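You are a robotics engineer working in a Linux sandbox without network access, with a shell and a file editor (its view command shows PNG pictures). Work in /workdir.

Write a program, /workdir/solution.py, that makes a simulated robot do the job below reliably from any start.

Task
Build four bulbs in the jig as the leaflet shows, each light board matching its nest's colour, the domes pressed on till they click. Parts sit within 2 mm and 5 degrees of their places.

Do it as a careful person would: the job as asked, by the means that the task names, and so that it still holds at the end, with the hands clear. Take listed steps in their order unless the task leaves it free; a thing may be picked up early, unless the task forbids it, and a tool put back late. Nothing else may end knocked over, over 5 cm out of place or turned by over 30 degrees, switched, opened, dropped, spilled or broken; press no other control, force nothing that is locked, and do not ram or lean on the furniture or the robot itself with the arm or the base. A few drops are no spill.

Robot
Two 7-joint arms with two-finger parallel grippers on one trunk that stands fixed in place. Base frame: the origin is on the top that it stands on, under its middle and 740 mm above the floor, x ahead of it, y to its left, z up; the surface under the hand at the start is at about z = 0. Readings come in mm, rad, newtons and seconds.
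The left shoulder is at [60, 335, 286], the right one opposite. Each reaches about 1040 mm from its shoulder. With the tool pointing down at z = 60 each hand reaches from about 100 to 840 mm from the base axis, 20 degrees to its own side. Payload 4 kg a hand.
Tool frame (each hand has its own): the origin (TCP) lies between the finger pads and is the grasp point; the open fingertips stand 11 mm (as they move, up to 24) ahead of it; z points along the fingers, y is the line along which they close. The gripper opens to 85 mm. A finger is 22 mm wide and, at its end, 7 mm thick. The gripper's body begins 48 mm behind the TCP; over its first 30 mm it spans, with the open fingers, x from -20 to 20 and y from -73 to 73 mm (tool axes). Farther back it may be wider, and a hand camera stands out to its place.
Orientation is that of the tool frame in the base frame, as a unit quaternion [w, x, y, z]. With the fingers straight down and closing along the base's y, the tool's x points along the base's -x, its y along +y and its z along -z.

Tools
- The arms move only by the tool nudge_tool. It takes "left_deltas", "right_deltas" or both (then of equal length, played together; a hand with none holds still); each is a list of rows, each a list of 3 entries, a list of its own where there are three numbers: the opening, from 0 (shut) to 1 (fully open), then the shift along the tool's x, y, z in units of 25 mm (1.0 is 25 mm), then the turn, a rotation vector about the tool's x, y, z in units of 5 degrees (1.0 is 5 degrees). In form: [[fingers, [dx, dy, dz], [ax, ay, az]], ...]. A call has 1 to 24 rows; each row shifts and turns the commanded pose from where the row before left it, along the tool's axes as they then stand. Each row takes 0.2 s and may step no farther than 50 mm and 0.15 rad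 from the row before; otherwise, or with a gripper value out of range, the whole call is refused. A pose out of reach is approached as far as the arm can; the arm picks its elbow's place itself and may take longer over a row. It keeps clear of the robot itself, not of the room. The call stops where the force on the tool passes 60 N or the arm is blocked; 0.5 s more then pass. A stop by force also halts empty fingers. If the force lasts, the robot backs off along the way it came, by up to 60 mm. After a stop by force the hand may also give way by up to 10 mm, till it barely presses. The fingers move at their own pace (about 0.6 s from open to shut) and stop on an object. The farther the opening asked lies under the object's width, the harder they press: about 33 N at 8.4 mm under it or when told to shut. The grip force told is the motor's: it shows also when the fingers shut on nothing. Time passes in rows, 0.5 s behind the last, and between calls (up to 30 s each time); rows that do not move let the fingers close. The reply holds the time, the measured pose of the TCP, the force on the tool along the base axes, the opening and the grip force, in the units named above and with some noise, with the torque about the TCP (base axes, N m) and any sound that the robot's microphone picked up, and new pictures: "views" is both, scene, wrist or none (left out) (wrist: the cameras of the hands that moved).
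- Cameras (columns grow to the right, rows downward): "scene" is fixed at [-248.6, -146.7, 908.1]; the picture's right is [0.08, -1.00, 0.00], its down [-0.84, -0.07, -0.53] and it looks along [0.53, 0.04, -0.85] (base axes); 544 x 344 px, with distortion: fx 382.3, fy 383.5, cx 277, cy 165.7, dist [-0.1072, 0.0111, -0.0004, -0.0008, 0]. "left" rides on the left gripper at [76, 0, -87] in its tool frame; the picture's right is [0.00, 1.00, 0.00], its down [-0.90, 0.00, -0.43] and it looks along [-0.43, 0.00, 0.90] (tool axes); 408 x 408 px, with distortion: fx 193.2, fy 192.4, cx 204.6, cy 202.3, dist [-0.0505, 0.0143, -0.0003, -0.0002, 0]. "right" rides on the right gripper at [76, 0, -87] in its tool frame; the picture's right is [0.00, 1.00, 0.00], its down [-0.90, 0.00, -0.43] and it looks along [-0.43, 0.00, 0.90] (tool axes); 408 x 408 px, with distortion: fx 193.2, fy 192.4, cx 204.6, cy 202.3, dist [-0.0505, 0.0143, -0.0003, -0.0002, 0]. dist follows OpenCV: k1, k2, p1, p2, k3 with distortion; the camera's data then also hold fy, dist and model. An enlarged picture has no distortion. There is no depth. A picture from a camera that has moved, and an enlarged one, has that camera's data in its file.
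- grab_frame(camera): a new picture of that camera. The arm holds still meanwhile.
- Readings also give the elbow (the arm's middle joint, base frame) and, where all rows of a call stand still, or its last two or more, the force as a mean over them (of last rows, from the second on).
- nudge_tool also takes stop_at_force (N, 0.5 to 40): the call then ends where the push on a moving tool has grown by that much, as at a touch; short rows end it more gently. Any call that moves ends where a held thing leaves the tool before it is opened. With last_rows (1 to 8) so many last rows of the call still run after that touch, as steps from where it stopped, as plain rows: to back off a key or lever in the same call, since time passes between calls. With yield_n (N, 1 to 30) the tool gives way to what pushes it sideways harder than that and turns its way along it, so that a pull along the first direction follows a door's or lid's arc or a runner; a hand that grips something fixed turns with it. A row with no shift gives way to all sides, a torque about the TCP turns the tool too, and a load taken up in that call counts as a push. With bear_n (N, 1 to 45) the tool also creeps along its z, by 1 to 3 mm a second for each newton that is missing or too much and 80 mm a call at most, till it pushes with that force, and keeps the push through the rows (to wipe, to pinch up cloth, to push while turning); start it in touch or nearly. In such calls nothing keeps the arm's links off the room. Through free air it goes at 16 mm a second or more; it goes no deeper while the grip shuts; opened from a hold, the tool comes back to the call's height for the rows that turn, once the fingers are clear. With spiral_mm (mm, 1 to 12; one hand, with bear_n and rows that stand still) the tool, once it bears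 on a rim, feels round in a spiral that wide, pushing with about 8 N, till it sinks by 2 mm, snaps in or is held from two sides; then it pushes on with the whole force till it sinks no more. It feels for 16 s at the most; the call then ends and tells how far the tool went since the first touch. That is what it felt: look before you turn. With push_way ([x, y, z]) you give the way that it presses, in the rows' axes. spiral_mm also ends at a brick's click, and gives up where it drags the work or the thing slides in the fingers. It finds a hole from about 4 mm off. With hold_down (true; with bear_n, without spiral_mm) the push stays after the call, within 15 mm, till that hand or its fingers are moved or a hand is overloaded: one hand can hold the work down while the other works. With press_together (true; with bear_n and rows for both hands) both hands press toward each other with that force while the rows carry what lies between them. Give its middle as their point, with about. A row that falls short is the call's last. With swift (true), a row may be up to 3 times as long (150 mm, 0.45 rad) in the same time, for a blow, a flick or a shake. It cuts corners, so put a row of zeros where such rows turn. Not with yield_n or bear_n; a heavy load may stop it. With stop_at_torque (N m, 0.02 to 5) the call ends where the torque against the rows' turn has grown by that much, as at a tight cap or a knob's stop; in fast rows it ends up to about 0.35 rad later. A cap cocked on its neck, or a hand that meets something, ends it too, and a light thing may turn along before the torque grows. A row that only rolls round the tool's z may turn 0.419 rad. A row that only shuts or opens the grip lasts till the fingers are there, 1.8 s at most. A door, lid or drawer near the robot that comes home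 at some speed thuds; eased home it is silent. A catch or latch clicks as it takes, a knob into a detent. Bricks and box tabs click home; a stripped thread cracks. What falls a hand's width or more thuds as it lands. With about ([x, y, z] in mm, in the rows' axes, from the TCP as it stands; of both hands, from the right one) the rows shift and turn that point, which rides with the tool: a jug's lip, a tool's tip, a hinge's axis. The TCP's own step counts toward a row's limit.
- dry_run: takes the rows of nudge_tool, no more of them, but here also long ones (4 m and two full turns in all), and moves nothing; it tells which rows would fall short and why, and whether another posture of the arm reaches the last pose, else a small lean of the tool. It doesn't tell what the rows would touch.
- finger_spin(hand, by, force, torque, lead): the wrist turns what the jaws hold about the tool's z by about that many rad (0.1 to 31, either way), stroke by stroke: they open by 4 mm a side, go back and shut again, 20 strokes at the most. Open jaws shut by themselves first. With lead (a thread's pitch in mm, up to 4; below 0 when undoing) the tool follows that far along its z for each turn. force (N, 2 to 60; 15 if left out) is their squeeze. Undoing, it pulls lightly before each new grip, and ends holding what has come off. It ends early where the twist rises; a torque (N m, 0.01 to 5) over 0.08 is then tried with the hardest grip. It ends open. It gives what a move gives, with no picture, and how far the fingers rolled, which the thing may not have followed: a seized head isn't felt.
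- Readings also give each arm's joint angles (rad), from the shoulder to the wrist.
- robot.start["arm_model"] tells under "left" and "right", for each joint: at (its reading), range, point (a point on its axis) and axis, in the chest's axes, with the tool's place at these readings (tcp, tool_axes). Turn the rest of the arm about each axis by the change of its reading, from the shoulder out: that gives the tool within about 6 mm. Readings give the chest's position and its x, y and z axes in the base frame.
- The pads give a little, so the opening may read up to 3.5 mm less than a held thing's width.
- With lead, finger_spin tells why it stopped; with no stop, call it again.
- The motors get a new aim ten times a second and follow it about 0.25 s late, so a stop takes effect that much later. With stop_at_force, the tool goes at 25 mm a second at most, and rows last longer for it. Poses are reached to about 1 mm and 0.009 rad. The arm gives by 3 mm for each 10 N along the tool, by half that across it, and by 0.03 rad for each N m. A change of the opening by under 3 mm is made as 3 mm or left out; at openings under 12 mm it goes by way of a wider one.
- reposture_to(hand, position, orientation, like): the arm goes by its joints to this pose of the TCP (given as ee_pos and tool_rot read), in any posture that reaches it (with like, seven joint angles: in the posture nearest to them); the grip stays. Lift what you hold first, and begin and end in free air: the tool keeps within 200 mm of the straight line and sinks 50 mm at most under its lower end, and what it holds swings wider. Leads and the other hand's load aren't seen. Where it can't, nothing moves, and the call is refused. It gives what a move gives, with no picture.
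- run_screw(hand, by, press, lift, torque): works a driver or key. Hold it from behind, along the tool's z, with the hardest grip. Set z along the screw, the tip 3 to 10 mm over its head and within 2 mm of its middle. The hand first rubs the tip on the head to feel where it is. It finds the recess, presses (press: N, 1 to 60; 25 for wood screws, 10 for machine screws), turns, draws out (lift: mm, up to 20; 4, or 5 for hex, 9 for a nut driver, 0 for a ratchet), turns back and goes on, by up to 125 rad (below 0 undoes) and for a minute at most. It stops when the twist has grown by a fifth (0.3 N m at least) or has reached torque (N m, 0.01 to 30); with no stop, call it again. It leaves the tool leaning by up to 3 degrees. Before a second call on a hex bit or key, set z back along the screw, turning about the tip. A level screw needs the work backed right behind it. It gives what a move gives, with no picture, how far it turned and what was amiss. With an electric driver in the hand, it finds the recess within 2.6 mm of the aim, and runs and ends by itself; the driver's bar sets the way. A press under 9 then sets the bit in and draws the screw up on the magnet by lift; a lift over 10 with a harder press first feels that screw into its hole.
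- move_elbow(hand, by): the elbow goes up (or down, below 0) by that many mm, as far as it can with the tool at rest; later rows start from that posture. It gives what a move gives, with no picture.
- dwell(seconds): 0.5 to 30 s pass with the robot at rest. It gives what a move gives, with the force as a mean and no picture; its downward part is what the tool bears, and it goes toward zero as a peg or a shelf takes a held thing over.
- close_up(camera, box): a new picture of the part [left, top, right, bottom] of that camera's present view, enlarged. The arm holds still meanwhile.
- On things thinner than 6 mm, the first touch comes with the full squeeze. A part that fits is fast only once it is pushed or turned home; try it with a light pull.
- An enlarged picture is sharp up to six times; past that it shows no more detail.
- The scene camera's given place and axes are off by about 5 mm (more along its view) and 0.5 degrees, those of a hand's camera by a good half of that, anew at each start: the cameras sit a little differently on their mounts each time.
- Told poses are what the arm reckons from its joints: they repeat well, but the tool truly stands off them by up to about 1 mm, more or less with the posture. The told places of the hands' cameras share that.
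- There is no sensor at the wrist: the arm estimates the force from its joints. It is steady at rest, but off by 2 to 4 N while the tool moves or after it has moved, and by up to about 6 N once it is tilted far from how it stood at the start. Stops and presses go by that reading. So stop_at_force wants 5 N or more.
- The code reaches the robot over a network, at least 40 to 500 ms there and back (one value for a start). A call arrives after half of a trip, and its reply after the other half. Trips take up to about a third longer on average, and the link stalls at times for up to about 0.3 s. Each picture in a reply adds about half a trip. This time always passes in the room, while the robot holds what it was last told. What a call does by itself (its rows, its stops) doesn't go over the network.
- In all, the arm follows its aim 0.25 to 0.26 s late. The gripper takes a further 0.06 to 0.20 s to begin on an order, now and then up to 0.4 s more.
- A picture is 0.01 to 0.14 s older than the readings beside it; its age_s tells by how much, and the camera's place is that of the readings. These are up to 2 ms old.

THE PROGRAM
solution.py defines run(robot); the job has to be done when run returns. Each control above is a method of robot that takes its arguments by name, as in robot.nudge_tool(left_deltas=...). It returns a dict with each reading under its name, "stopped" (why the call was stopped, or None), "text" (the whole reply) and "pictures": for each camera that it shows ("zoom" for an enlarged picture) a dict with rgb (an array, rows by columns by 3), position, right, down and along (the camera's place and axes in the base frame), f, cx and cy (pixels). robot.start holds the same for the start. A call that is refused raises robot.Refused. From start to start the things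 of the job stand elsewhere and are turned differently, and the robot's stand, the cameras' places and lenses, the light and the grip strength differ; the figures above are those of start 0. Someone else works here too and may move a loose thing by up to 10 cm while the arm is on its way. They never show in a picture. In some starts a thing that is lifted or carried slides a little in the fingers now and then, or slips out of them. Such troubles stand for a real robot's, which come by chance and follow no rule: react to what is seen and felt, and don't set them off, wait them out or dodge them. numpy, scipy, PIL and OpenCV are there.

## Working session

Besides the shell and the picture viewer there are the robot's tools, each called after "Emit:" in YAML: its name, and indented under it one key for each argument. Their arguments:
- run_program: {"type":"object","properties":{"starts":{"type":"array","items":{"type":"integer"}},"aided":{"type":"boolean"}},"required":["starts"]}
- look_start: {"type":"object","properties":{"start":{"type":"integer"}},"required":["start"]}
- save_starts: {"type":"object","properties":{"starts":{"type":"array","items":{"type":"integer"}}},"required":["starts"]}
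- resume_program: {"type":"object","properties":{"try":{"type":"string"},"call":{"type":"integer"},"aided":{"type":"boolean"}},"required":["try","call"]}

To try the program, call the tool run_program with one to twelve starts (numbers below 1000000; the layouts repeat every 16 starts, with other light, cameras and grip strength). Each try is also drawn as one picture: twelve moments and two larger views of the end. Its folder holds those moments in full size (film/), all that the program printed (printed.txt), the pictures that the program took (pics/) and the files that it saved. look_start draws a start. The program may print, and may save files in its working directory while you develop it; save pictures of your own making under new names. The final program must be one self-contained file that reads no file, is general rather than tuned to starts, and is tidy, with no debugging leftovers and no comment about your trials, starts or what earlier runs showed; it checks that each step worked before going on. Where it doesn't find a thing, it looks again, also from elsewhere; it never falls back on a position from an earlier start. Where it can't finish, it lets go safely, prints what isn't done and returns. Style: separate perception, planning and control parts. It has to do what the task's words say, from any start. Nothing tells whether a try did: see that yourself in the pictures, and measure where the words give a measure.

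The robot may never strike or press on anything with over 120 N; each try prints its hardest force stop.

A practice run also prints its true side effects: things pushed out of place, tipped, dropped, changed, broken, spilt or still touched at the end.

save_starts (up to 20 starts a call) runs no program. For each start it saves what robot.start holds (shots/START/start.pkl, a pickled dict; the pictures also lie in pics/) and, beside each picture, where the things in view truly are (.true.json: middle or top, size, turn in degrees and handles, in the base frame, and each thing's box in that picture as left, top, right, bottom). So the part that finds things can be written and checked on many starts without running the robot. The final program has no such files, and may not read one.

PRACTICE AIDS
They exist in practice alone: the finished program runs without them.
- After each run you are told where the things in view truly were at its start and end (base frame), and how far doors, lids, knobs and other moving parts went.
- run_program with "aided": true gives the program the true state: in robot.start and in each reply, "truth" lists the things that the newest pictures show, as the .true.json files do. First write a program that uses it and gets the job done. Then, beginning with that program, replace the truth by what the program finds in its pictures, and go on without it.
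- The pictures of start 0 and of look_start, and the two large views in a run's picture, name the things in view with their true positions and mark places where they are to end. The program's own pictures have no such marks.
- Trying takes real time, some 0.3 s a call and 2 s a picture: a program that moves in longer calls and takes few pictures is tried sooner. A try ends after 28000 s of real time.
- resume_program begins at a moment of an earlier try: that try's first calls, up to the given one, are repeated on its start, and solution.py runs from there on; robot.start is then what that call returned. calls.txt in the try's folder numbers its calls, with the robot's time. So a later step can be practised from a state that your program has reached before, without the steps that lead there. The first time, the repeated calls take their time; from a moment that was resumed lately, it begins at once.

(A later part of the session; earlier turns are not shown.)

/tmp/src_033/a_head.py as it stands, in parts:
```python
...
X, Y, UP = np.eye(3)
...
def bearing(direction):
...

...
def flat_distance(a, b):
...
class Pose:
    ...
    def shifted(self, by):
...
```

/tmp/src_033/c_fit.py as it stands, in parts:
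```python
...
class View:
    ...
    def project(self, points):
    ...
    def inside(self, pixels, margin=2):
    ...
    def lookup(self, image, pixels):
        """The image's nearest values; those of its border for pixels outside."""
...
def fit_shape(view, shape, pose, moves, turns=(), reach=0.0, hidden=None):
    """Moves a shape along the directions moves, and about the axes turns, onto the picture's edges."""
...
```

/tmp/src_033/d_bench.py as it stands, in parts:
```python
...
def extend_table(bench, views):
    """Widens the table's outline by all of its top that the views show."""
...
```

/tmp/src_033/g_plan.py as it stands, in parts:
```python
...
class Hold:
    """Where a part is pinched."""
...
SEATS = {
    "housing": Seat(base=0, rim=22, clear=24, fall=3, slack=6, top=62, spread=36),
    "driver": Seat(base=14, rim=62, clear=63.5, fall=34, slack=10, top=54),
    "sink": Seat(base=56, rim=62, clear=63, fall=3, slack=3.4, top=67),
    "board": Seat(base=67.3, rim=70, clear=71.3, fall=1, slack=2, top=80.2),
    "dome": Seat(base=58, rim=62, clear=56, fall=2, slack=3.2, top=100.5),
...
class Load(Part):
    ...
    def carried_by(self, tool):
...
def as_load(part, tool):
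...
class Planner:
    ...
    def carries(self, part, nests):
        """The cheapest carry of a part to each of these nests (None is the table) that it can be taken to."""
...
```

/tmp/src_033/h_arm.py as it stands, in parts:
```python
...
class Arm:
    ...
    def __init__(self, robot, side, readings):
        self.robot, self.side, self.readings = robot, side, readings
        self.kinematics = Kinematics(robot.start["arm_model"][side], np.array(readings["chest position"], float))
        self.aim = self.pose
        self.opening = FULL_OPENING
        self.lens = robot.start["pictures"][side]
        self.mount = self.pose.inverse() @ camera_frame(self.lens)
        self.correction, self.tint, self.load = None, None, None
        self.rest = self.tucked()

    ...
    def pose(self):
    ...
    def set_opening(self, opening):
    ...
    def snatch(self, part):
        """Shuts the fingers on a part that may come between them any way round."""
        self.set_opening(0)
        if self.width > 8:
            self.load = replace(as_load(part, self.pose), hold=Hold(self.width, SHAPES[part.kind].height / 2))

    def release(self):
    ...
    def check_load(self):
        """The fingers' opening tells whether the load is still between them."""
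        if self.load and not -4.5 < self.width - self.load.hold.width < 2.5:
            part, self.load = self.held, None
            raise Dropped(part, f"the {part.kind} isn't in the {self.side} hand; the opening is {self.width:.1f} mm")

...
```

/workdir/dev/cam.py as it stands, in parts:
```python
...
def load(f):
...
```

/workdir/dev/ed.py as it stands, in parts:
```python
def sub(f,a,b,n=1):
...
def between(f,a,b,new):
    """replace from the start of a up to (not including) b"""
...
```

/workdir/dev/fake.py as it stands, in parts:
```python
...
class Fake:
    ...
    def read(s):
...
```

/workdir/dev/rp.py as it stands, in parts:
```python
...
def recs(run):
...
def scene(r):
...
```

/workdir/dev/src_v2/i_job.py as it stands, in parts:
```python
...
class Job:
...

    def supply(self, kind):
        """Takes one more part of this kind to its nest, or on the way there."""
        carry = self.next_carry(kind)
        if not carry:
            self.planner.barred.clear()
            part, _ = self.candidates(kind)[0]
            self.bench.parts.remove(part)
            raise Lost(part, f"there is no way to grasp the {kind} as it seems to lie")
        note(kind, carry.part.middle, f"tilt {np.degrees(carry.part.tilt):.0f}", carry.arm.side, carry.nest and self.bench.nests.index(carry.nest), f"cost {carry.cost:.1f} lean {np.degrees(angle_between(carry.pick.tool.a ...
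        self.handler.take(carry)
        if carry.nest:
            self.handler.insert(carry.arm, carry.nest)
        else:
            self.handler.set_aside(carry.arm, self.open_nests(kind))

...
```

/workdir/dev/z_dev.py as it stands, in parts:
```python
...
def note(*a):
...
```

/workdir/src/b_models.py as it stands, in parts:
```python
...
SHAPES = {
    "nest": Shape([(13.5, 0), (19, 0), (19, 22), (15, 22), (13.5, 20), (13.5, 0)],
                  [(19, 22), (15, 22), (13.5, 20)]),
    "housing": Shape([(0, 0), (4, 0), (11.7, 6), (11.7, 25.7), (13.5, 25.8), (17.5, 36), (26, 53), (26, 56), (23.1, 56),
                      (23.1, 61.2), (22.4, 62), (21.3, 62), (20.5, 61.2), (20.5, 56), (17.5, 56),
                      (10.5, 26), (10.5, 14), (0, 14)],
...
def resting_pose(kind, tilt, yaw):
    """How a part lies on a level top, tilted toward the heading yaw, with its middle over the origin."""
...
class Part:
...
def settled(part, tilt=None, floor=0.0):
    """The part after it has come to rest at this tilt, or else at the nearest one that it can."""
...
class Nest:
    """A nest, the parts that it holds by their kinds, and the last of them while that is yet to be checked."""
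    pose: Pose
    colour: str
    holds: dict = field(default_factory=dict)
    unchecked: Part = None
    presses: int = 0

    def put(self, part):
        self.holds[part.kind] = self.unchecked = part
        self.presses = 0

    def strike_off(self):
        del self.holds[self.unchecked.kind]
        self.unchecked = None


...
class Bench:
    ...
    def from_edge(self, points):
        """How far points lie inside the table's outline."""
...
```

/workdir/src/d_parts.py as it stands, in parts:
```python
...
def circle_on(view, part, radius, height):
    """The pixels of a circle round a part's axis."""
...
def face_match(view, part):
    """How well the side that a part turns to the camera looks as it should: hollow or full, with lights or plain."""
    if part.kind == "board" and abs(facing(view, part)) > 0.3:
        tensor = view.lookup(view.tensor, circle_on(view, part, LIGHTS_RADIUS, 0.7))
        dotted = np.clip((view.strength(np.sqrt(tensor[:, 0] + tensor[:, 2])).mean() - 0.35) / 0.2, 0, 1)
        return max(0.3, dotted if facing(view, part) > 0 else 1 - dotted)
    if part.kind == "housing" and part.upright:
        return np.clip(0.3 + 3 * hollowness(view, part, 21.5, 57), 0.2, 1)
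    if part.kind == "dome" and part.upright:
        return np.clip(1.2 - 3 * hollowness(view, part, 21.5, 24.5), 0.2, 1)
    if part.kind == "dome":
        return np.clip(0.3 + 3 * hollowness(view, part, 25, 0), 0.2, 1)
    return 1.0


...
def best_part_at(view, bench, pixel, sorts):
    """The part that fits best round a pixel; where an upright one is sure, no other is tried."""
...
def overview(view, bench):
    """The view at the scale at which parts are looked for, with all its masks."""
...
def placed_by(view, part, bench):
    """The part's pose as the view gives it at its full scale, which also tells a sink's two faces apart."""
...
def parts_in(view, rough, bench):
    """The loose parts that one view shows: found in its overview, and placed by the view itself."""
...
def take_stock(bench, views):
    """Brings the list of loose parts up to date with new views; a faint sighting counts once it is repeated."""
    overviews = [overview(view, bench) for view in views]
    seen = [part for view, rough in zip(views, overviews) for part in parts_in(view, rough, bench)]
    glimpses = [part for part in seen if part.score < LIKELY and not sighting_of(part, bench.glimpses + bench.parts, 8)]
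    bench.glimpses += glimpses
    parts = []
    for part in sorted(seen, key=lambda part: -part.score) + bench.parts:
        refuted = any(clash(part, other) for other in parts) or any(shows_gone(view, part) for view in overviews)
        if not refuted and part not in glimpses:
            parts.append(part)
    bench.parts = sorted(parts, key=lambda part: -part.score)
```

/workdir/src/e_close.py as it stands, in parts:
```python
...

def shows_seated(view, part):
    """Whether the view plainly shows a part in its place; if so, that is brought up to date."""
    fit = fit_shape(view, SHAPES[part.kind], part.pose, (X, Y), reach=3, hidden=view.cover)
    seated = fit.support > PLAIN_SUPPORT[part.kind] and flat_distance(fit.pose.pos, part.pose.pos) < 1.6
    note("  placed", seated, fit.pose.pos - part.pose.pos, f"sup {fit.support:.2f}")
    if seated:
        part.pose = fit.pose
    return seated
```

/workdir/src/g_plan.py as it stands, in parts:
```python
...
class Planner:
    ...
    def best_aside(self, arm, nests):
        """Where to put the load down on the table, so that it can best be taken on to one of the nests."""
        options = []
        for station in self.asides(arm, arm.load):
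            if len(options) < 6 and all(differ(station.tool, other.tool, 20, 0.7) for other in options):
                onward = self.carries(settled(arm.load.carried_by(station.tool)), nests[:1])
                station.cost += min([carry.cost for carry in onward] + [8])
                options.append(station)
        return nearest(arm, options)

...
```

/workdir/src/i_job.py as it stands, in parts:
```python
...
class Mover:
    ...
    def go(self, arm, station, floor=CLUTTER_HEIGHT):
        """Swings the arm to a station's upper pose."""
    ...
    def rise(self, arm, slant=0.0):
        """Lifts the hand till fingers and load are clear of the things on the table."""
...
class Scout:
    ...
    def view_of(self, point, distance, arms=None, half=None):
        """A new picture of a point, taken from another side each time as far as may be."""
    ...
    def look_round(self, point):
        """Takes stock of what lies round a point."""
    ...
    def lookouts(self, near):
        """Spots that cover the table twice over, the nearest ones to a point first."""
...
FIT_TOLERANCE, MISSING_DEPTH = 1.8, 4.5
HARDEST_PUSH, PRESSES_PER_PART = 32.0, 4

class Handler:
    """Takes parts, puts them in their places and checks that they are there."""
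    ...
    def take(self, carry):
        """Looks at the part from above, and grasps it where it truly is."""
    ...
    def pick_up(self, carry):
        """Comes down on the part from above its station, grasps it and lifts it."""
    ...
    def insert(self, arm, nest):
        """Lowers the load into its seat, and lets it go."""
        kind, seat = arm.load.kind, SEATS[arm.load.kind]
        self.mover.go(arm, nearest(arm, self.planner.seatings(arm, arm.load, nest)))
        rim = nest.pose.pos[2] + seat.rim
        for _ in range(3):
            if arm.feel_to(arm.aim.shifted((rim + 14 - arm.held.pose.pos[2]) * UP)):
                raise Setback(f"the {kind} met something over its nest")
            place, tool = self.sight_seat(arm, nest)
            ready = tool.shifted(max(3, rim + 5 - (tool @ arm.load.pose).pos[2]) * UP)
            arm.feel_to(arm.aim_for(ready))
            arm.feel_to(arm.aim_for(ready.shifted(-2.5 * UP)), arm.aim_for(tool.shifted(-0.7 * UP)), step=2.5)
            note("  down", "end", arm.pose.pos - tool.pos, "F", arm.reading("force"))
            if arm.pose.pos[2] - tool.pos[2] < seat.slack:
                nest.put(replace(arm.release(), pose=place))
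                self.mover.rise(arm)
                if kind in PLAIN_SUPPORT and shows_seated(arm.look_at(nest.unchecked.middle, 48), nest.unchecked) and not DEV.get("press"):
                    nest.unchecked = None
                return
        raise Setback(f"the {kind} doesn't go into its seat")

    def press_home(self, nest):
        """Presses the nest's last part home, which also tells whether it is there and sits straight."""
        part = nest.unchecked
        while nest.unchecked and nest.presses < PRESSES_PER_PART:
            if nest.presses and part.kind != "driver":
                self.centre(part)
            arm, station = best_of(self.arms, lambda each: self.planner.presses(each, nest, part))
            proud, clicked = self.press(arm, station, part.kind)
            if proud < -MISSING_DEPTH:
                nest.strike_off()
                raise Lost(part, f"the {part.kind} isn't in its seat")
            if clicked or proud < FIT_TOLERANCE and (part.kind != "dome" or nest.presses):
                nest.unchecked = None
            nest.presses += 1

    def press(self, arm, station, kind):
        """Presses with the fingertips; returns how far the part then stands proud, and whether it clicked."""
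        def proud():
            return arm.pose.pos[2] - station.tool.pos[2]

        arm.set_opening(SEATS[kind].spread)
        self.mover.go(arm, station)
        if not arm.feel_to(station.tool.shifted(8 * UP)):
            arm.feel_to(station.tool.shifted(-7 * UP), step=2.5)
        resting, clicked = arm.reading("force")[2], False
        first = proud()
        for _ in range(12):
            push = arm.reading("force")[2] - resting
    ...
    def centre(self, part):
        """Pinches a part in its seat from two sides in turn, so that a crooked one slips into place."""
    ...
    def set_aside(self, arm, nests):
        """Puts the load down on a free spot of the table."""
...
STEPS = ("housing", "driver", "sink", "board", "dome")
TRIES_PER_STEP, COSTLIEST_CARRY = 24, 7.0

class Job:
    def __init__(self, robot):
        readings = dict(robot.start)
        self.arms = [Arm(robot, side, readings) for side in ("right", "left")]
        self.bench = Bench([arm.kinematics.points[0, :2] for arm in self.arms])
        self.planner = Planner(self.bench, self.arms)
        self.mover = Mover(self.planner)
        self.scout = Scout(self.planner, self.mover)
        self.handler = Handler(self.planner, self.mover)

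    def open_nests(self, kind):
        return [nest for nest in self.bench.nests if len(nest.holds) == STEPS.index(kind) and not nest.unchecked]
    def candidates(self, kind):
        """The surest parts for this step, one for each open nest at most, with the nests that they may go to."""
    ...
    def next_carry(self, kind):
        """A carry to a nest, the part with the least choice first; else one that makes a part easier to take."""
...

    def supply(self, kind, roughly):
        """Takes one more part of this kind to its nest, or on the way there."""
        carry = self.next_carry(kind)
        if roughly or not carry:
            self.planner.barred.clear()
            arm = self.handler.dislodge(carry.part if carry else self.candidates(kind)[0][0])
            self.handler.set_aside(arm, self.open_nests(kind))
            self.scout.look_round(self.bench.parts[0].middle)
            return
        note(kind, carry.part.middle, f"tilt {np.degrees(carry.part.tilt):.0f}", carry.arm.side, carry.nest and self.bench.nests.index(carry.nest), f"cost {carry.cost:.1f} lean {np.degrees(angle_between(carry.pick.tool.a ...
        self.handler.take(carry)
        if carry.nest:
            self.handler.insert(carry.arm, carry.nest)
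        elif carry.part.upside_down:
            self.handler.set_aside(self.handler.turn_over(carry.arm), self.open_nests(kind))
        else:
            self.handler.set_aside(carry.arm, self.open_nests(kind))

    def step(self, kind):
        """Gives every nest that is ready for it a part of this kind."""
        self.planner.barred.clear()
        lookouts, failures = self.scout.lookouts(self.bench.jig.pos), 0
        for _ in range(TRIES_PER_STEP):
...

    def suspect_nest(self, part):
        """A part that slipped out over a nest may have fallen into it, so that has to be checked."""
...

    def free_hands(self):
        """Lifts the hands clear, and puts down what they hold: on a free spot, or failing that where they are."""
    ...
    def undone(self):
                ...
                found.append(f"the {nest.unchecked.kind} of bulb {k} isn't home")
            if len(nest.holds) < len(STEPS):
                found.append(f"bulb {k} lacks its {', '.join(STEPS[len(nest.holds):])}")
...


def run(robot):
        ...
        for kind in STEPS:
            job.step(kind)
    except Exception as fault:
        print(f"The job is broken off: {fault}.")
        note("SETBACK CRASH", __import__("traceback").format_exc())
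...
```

```bash
cd /workdir && python3 - <<'E'
exec(open('dev/ed.py').read())
# lying driver: which end is its top
sub('src/d_parts.py','''    if part.kind == "housing" and part.upright:
        return np.clip(0.3''','''    if part.kind == "driver" and part.lying:
        base, top = (view.lookup(view.masks["bare"], circle_on(view, part, 4, height)).mean() for height in (-5, 35))
        return np.clip(0.8 + base - top, 0.3, 1)
    if part.kind == "housing" and part.upright:
        return np.clip(0.3''')
sub('src/d_parts.py','''    """How well the side that a part turns to the camera looks as it should: hollow or full, with lights or plain."""''',
'''    """How well a part's ends look as they should: hollow or full, with lights or plain, jutting out or not."""''')
# only what lies on the table
sub('src/d_parts.py','''    overviews = [overview(view, bench) for view in views]
    seen = [part for view, rough in zip(views, overviews) for part in parts_in(view, rough, bench)]
''','''    overviews = [overview(view, bench) for view in views]
    extend_table(bench, overviews)
    seen = [part for view, rough in zip(views, overviews) for part in parts_in(view, rough, bench)
            if bench.from_edge([part.middle]) > 0]
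''')
# regrip
sub('src/h_arm.py','self.correction, self.tint, self.load = None, None, None','self.correction, self.tint, self.load, self.lost = None, None, None, None')
sub('src/h_arm.py','''        if self.width > 8:
            self.load = replace(as_load(part, self.pose), hold=Hold(self.width, SHAPES[part.kind].height / 2))
''','''        if self.width > 3:
            self.load = replace(as_load(part, self.pose), hold=Hold(self.width, SHAPES[part.kind].height / 2))

    def regrip(self):
        """Shuts the fingers after a load was lost, since it may only have turned and still hang between them."""
        if self.lost:
            part, self.lost = self.lost.carried_by(self.pose), None
            self.snatch(part)
''')
sub('src/h_arm.py','''            part, self.load = self.held, None
            raise Dropped''','''            part, self.lost, self.load = self.held, self.load, None
            raise Dropped''')
# onward carries
sub('src/g_plan.py','''                onward = self.carries(settled(arm.load.carried_by(station.tool)), nests[:1])
                station.cost += min([carry.cost for carry in onward] + [8])
''','''                part = settled(arm.load.carried_by(station.tool))
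                onward = self.carries(part, nests[:1] + [None] * bool(part.lying))
                station.cost += min([carry.cost for carry in onward] + [12])
''')
# leaning bulbs
sub('src/e_close.py','''def shows_seated(view, part):''','''def shows_upright(view, part):
    """Whether the view shows a bulb's outermost part where it is when the bulb doesn't lean in its nest."""
    fit = fit_shape(view, SHAPES[part.kind], part.pose, (X, Y), reach=12, hidden=view.cover)
    note("  upright", part.kind, fit.pose.pos - part.pose.pos, f"sup {fit.support:.2f}")
    return fit.support > 0.3 and flat_distance(fit.pose.pos, part.pose.pos) < 3


def shows_seated(view, part):''')
sub('src/b_models.py','''    presses: int = 0

''','''    presses: int = 0
    leans: bool = False

''')
sub('src/i_job.py','HARDEST_PUSH, PRESSES_PER_PART = 32.0, 4','HARDEST_PUSH, PRESSES_PER_PART = 32.0, 3')
sub('src/i_job.py','''            nest.presses += 1

''','''            nest.presses += 1
            if nest.unchecked and nest.presses == PRESSES_PER_PART:
                self.take_back(nest)

    def take_back(self, nest):
        """Lifts a part that won't go home out of its seat, and puts it down for a new try."""
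        for carry in self.planner.carries(nest.unchecked, [None]):
            carry.arm.set_opening(carry.opening)
            self.mover.go(carry.arm, carry.pick)
            self.pick_up(carry)
            nest.strike_off()
            self.set_aside(carry.arm, [nest])

''')
sub('src/i_job.py','''        self.handler = Handler(self.planner, self.mover)
''','''        self.handler = Handler(self.planner, self.mover)
        self.lookouts, self.tried = [], []
''')
sub('src/i_job.py','''    def supply(self, kind, roughly):
        """Takes one more part of this kind to its nest, or on the way there."""
        carry = self.next_carry(kind)
        if roughly or not carry:
            self.planner.barred.clear()
''','''    def supply(self, kind):
        """Takes one more part of this kind to its nest or on the way there; roughly, if it keeps eluding the grip."""
        carry = self.next_carry(kind)
        if not carry or sum(flat_distance(carry.part.middle, spot) < 25 for spot in self.tried) >= TRIES_PER_SPOT:
            self.planner.barred.clear()
            self.tried.clear()
''')
sub('src/i_job.py','''        self.handler.take(carry)
        if carry.nest:
            self.handler.insert''','''        self.tried.append(carry.part.middle)
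        self.handler.take(carry)
        if not carry.part.lying:
            self.tried.pop()
        if carry.nest:
            self.handler.insert''')
sub('src/i_job.py','TRIES_PER_STEP, COSTLIEST_CARRY = 24, 7.0','TRIES_PER_STEP, TRIES_PER_SPOT, COSTLIEST_CARRY = 24, 3, 7.0')
between('src/i_job.py','        lookouts, failures = self.scout','    def suspect_nest','''        self.lookouts, self.tried = self.scout.lookouts(self.bench.jig.pos), []
        for _ in range(TRIES_PER_STEP):
            try:
                for nest in self.bench.nests:
                    if nest.unchecked and nest.unchecked.kind == kind:
                        self.handler.press_home(nest)
                while self.lookouts and len(self.candidates(kind)) < len(self.open_nests(kind)):
                    self.bench.tumbled.add(kind)
                    self.scout.look_round(self.lookouts.pop(0))
                if not self.candidates(kind):
                    return
                self.supply(kind)
            except Setback as setback:
                note("SETBACK", setback)
                self.recover(setback)

    def recover(self, setback):
        """Frees the hands, looks for what was lost, and checks the bulbs if the setback came over them."""
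        over_bulbs = any(flat_distance(arm.pose.pos, nest.pose.pos) < 40
                         for arm in self.arms for nest in self.bench.nests)
        self.free_hands()
        if isinstance(setback, Lost):
            self.bench.tumbled.add(setback.part.kind)
            self.lookouts = self.scout.lookouts(setback.part.middle)
            self.scout.look_round(self.lookouts.pop(0))
        if over_bulbs:
            self.inspect()
        if isinstance(setback, Dropped):
            self.suspect_nest(setback.part)

    def inspect(self):
        """Looks whether each bulb stands upright in its nest, and rights one that leans."""
        for nest in [nest for nest in self.bench.nests if nest.holds and not nest.unchecked]:
            kind = "dome" if "dome" in nest.holds else "housing"
            part = Part(kind, nest.pose.shifted((SEATS[kind].top - SHAPES[kind].height) * UP))
            for tries_left in range(3, -1, -1):
                with suppress(Setback):
                    nest.leans = not shows_upright(self.scout.view_of(part.bulk, 170, half=50), part)
                    if not nest.leans or not tries_left:
                        break
                    self.handler.centre(part)

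''')
sub('src/i_job.py','''                self.mover.rise(arm)
                if arm.load and tries_left:''','''                self.mover.rise(arm)
                arm.regrip()
                if arm.load and tries_left:''')
sub('src/i_job.py','''            if len(nest.holds) < len(STEPS):''','''            if nest.leans:
                found.append(f"bulb {k} isn't seen to stand upright")
            if len(nest.holds) < len(STEPS):''')
sub('src/i_job.py','''            job.step(kind)
''','''            job.step(kind)
        job.inspect()
''')
E
cat dev/callno.sh; cat dev/fake_more.py; cat > dev/t_drv.py <<'E'
exec(open('/workdir/dev/rp.py').read())
for run,ns in (('034_143',range(48,59)),('034_144',range(37,46)),('034_141',range(42,50))):
    R=recs(run)
    for r in R:
        if r['n'] not in ns: continue
        v,b,tool,_=scene(r); T=[t for t in r['truth'] if t['name']=='lamp driver' and t['tilt']>45]
        if not T or r['load']: continue
        c=np.array(T[0]['centre']); b.tumbled.add('driver'); rough=overview(v,b)
        if not rough.inside(rough.project(c),10): continue
        q=best_part_at(rough,b,rough.project(c),[('driver',None)]); q.pose=placed_by(v,q,b)
        fl=Part('driver',resting_pose('driver',np.pi/2,bearing(q.pose.axis)+np.pi).shifted((q.middle-10*q.pose.axis)*[1,1,0]))
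        print(run,r['n'],f"off {flat_distance(q.middle,c):.1f} yaw {np.degrees(bearing(q.pose.axis)):.0f} tilt {np.degrees(q.tilt):.0f} score {q.score:.2f} match {face_match(rough,q):.2f} flipped {face_match(rough,fl):.2f}")
E
OMP_NUM_THREADS=1 python3 dev/t_drv.py
```

```text
#!/bin/bash
# usage: callno.sh 027_97 PIC -> number of the call that took that picture
grep close_up /workdir/runs/${1%_*}_start${1#*_}/calls.txt | sed -n "$2p"
034_143 48 off 8.4 yaw 24 tilt 90 score 0.52 match 1.00 flipped 0.30
034_143 49 off 1.1 yaw -156 tilt 90 score 0.60 match 1.00 flipped 0.30
034_143 50 off 1.4 yaw -106 tilt 90 score 0.59 match 1.00 flipped 0.51
034_143 51 off 0.8 yaw -136 tilt 90 score 0.63 match 1.00 flipped 0.30
034_143 52 off 0.4 yaw -150 tilt 90 score 0.63 match 1.00 flipped 0.30
034_143 53 off 0.4 yaw -136 tilt 90 score 0.59 match 1.00 flipped 0.30
034_143 54 off 9.2 yaw 15 tilt 90 score 0.52 match 1.00 flipped 0.54
034_143 55 off 0.5 yaw -165 tilt 90 score 0.62 match 1.00 flipped 0.30
034_143 56 off 9.5 yaw 15 tilt 90 score 0.54 match 1.00 flipped 0.36
034_143 57 off 0.8 yaw -166 tilt 90 score 0.53 match 1.00 flipped 0.30
034_143 58 off 1.1 yaw -164 tilt 90 score 0.56 match 0.99 flipped 0.30
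034_144 37 off 0.4 yaw -98 tilt 90 score 0.57 match 1.00 flipped 0.30
034_144 38 off 7.5 yaw 83 tilt 90 score 0.51 match 1.00 flipped 0.37
034_144 39 off 0.6 yaw -98 tilt 90 score 0.55 match 1.00 flipped 0.30
034_144 40 off 7.0 yaw 83 tilt 90 score 0.52 match 1.00 flipped 0.45
034_144 41 off 0.7 yaw -96 tilt 90 score 0.45 match 0.91 flipped 0.48
034_144 42 off 0.7 yaw -43 tilt 90 score 0.50 match 1.00 flipped 0.30
034_144 43 off 7.7 yaw 134 tilt 90 score 0.52 match 1.00 flipped 0.36
034_144 44 off 1.0 yaw -45 tilt 90 score 0.53 match 1.00 flipped 0.30
034_144 45 off 7.5 yaw 134 tilt 90 score 0.50 match 1.00 flipped 0.30
034_141 42 off 2.0 yaw 109 tilt 90 score 0.56 match 1.00 flipped 0.43
034_141 47 off 1.0 yaw 110 tilt 90 score 0.55 match 1.00 flipped 0.33
```

```bash
cd /workdir && ls && wc -l src/* && cat dev/build.sh && cat dev/t_drv.py && diff -rq src /tmp/src_033
```

```text
__pycache__
dev
pics
runs
shots
solution.py
src
start0
   118 src/a_head.py
   283 src/b_models.py
   179 src/c_fit.py
   161 src/d_bench.py
   231 src/d_parts.py
   129 src/e_close.py
   176 src/f_kin.py
   471 src/g_plan.py
   160 src/h_arm.py
   504 src/i_job.py
  2412 total
#!/bin/bash
# usage: build.sh [extra files]  -> solution.py ; without extra files the dev lines are stripped
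cd /workdir; cat src/*.py "$@" | python3 -c "
import sys,re
s=sys.stdin.read()
if $#==0:
    s=''.join(l for l in s.splitlines(True) if not re.match(r'\s*(note\(|DEV\[|first = proud)',l)).replace(' and not DEV.get(\"press\")','')
sys.stdout.write(s.rstrip()+'\n')" > solution.py; python3 -m py_compile solution.py && wc -l solution.py
exec(open('/workdir/dev/rp.py').read())
for run,ns in (('034_143',range(48,59)),('034_144',range(37,46)),('034_141',range(42,50))):
    R=recs(run)
    for r in R:
        if r['n'] not in ns: continue
        v,b,tool,_=scene(r); T=[t for t in r['truth'] if t['name']=='lamp driver' and t['tilt']>45]
        if not T or r['load']: continue
        c=np.array(T[0]['centre']); b.tumbled.add('driver'); rough=overview(v,b)
        if not rough.inside(rough.project(c),10): continue
        q=best_part_at(rough,b,rough.project(c),[('driver',None)]); q.pose=placed_by(v,q,b)
        fl=Part('driver',resting_pose('driver',np.pi/2,bearing(q.pose.axis)+np.pi).shifted((q.middle-10*q.pose.axis)*[1,1,0]))
        print(run,r['n'],f"off {flat_distance(q.middle,c):.1f} yaw {np.degrees(bearing(q.pose.axis)):.0f} tilt {np.degrees(q.tilt):.0f} score {q.score:.2f} match {face_match(rough,q):.2f} flipped {face_match(rough,fl):.2f}")
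Files src/b_models.py and /tmp/src_033/b_models.py differ
Files src/d_parts.py and /tmp/src_033/d_parts.py differ
Files src/e_close.py and /tmp/src_033/e_close.py differ
Files src/g_plan.py and /tmp/src_033/g_plan.py differ
Files src/h_arm.py and /tmp/src_033/h_arm.py differ
Files src/i_job.py and /tmp/src_033/i_job.py differ
```

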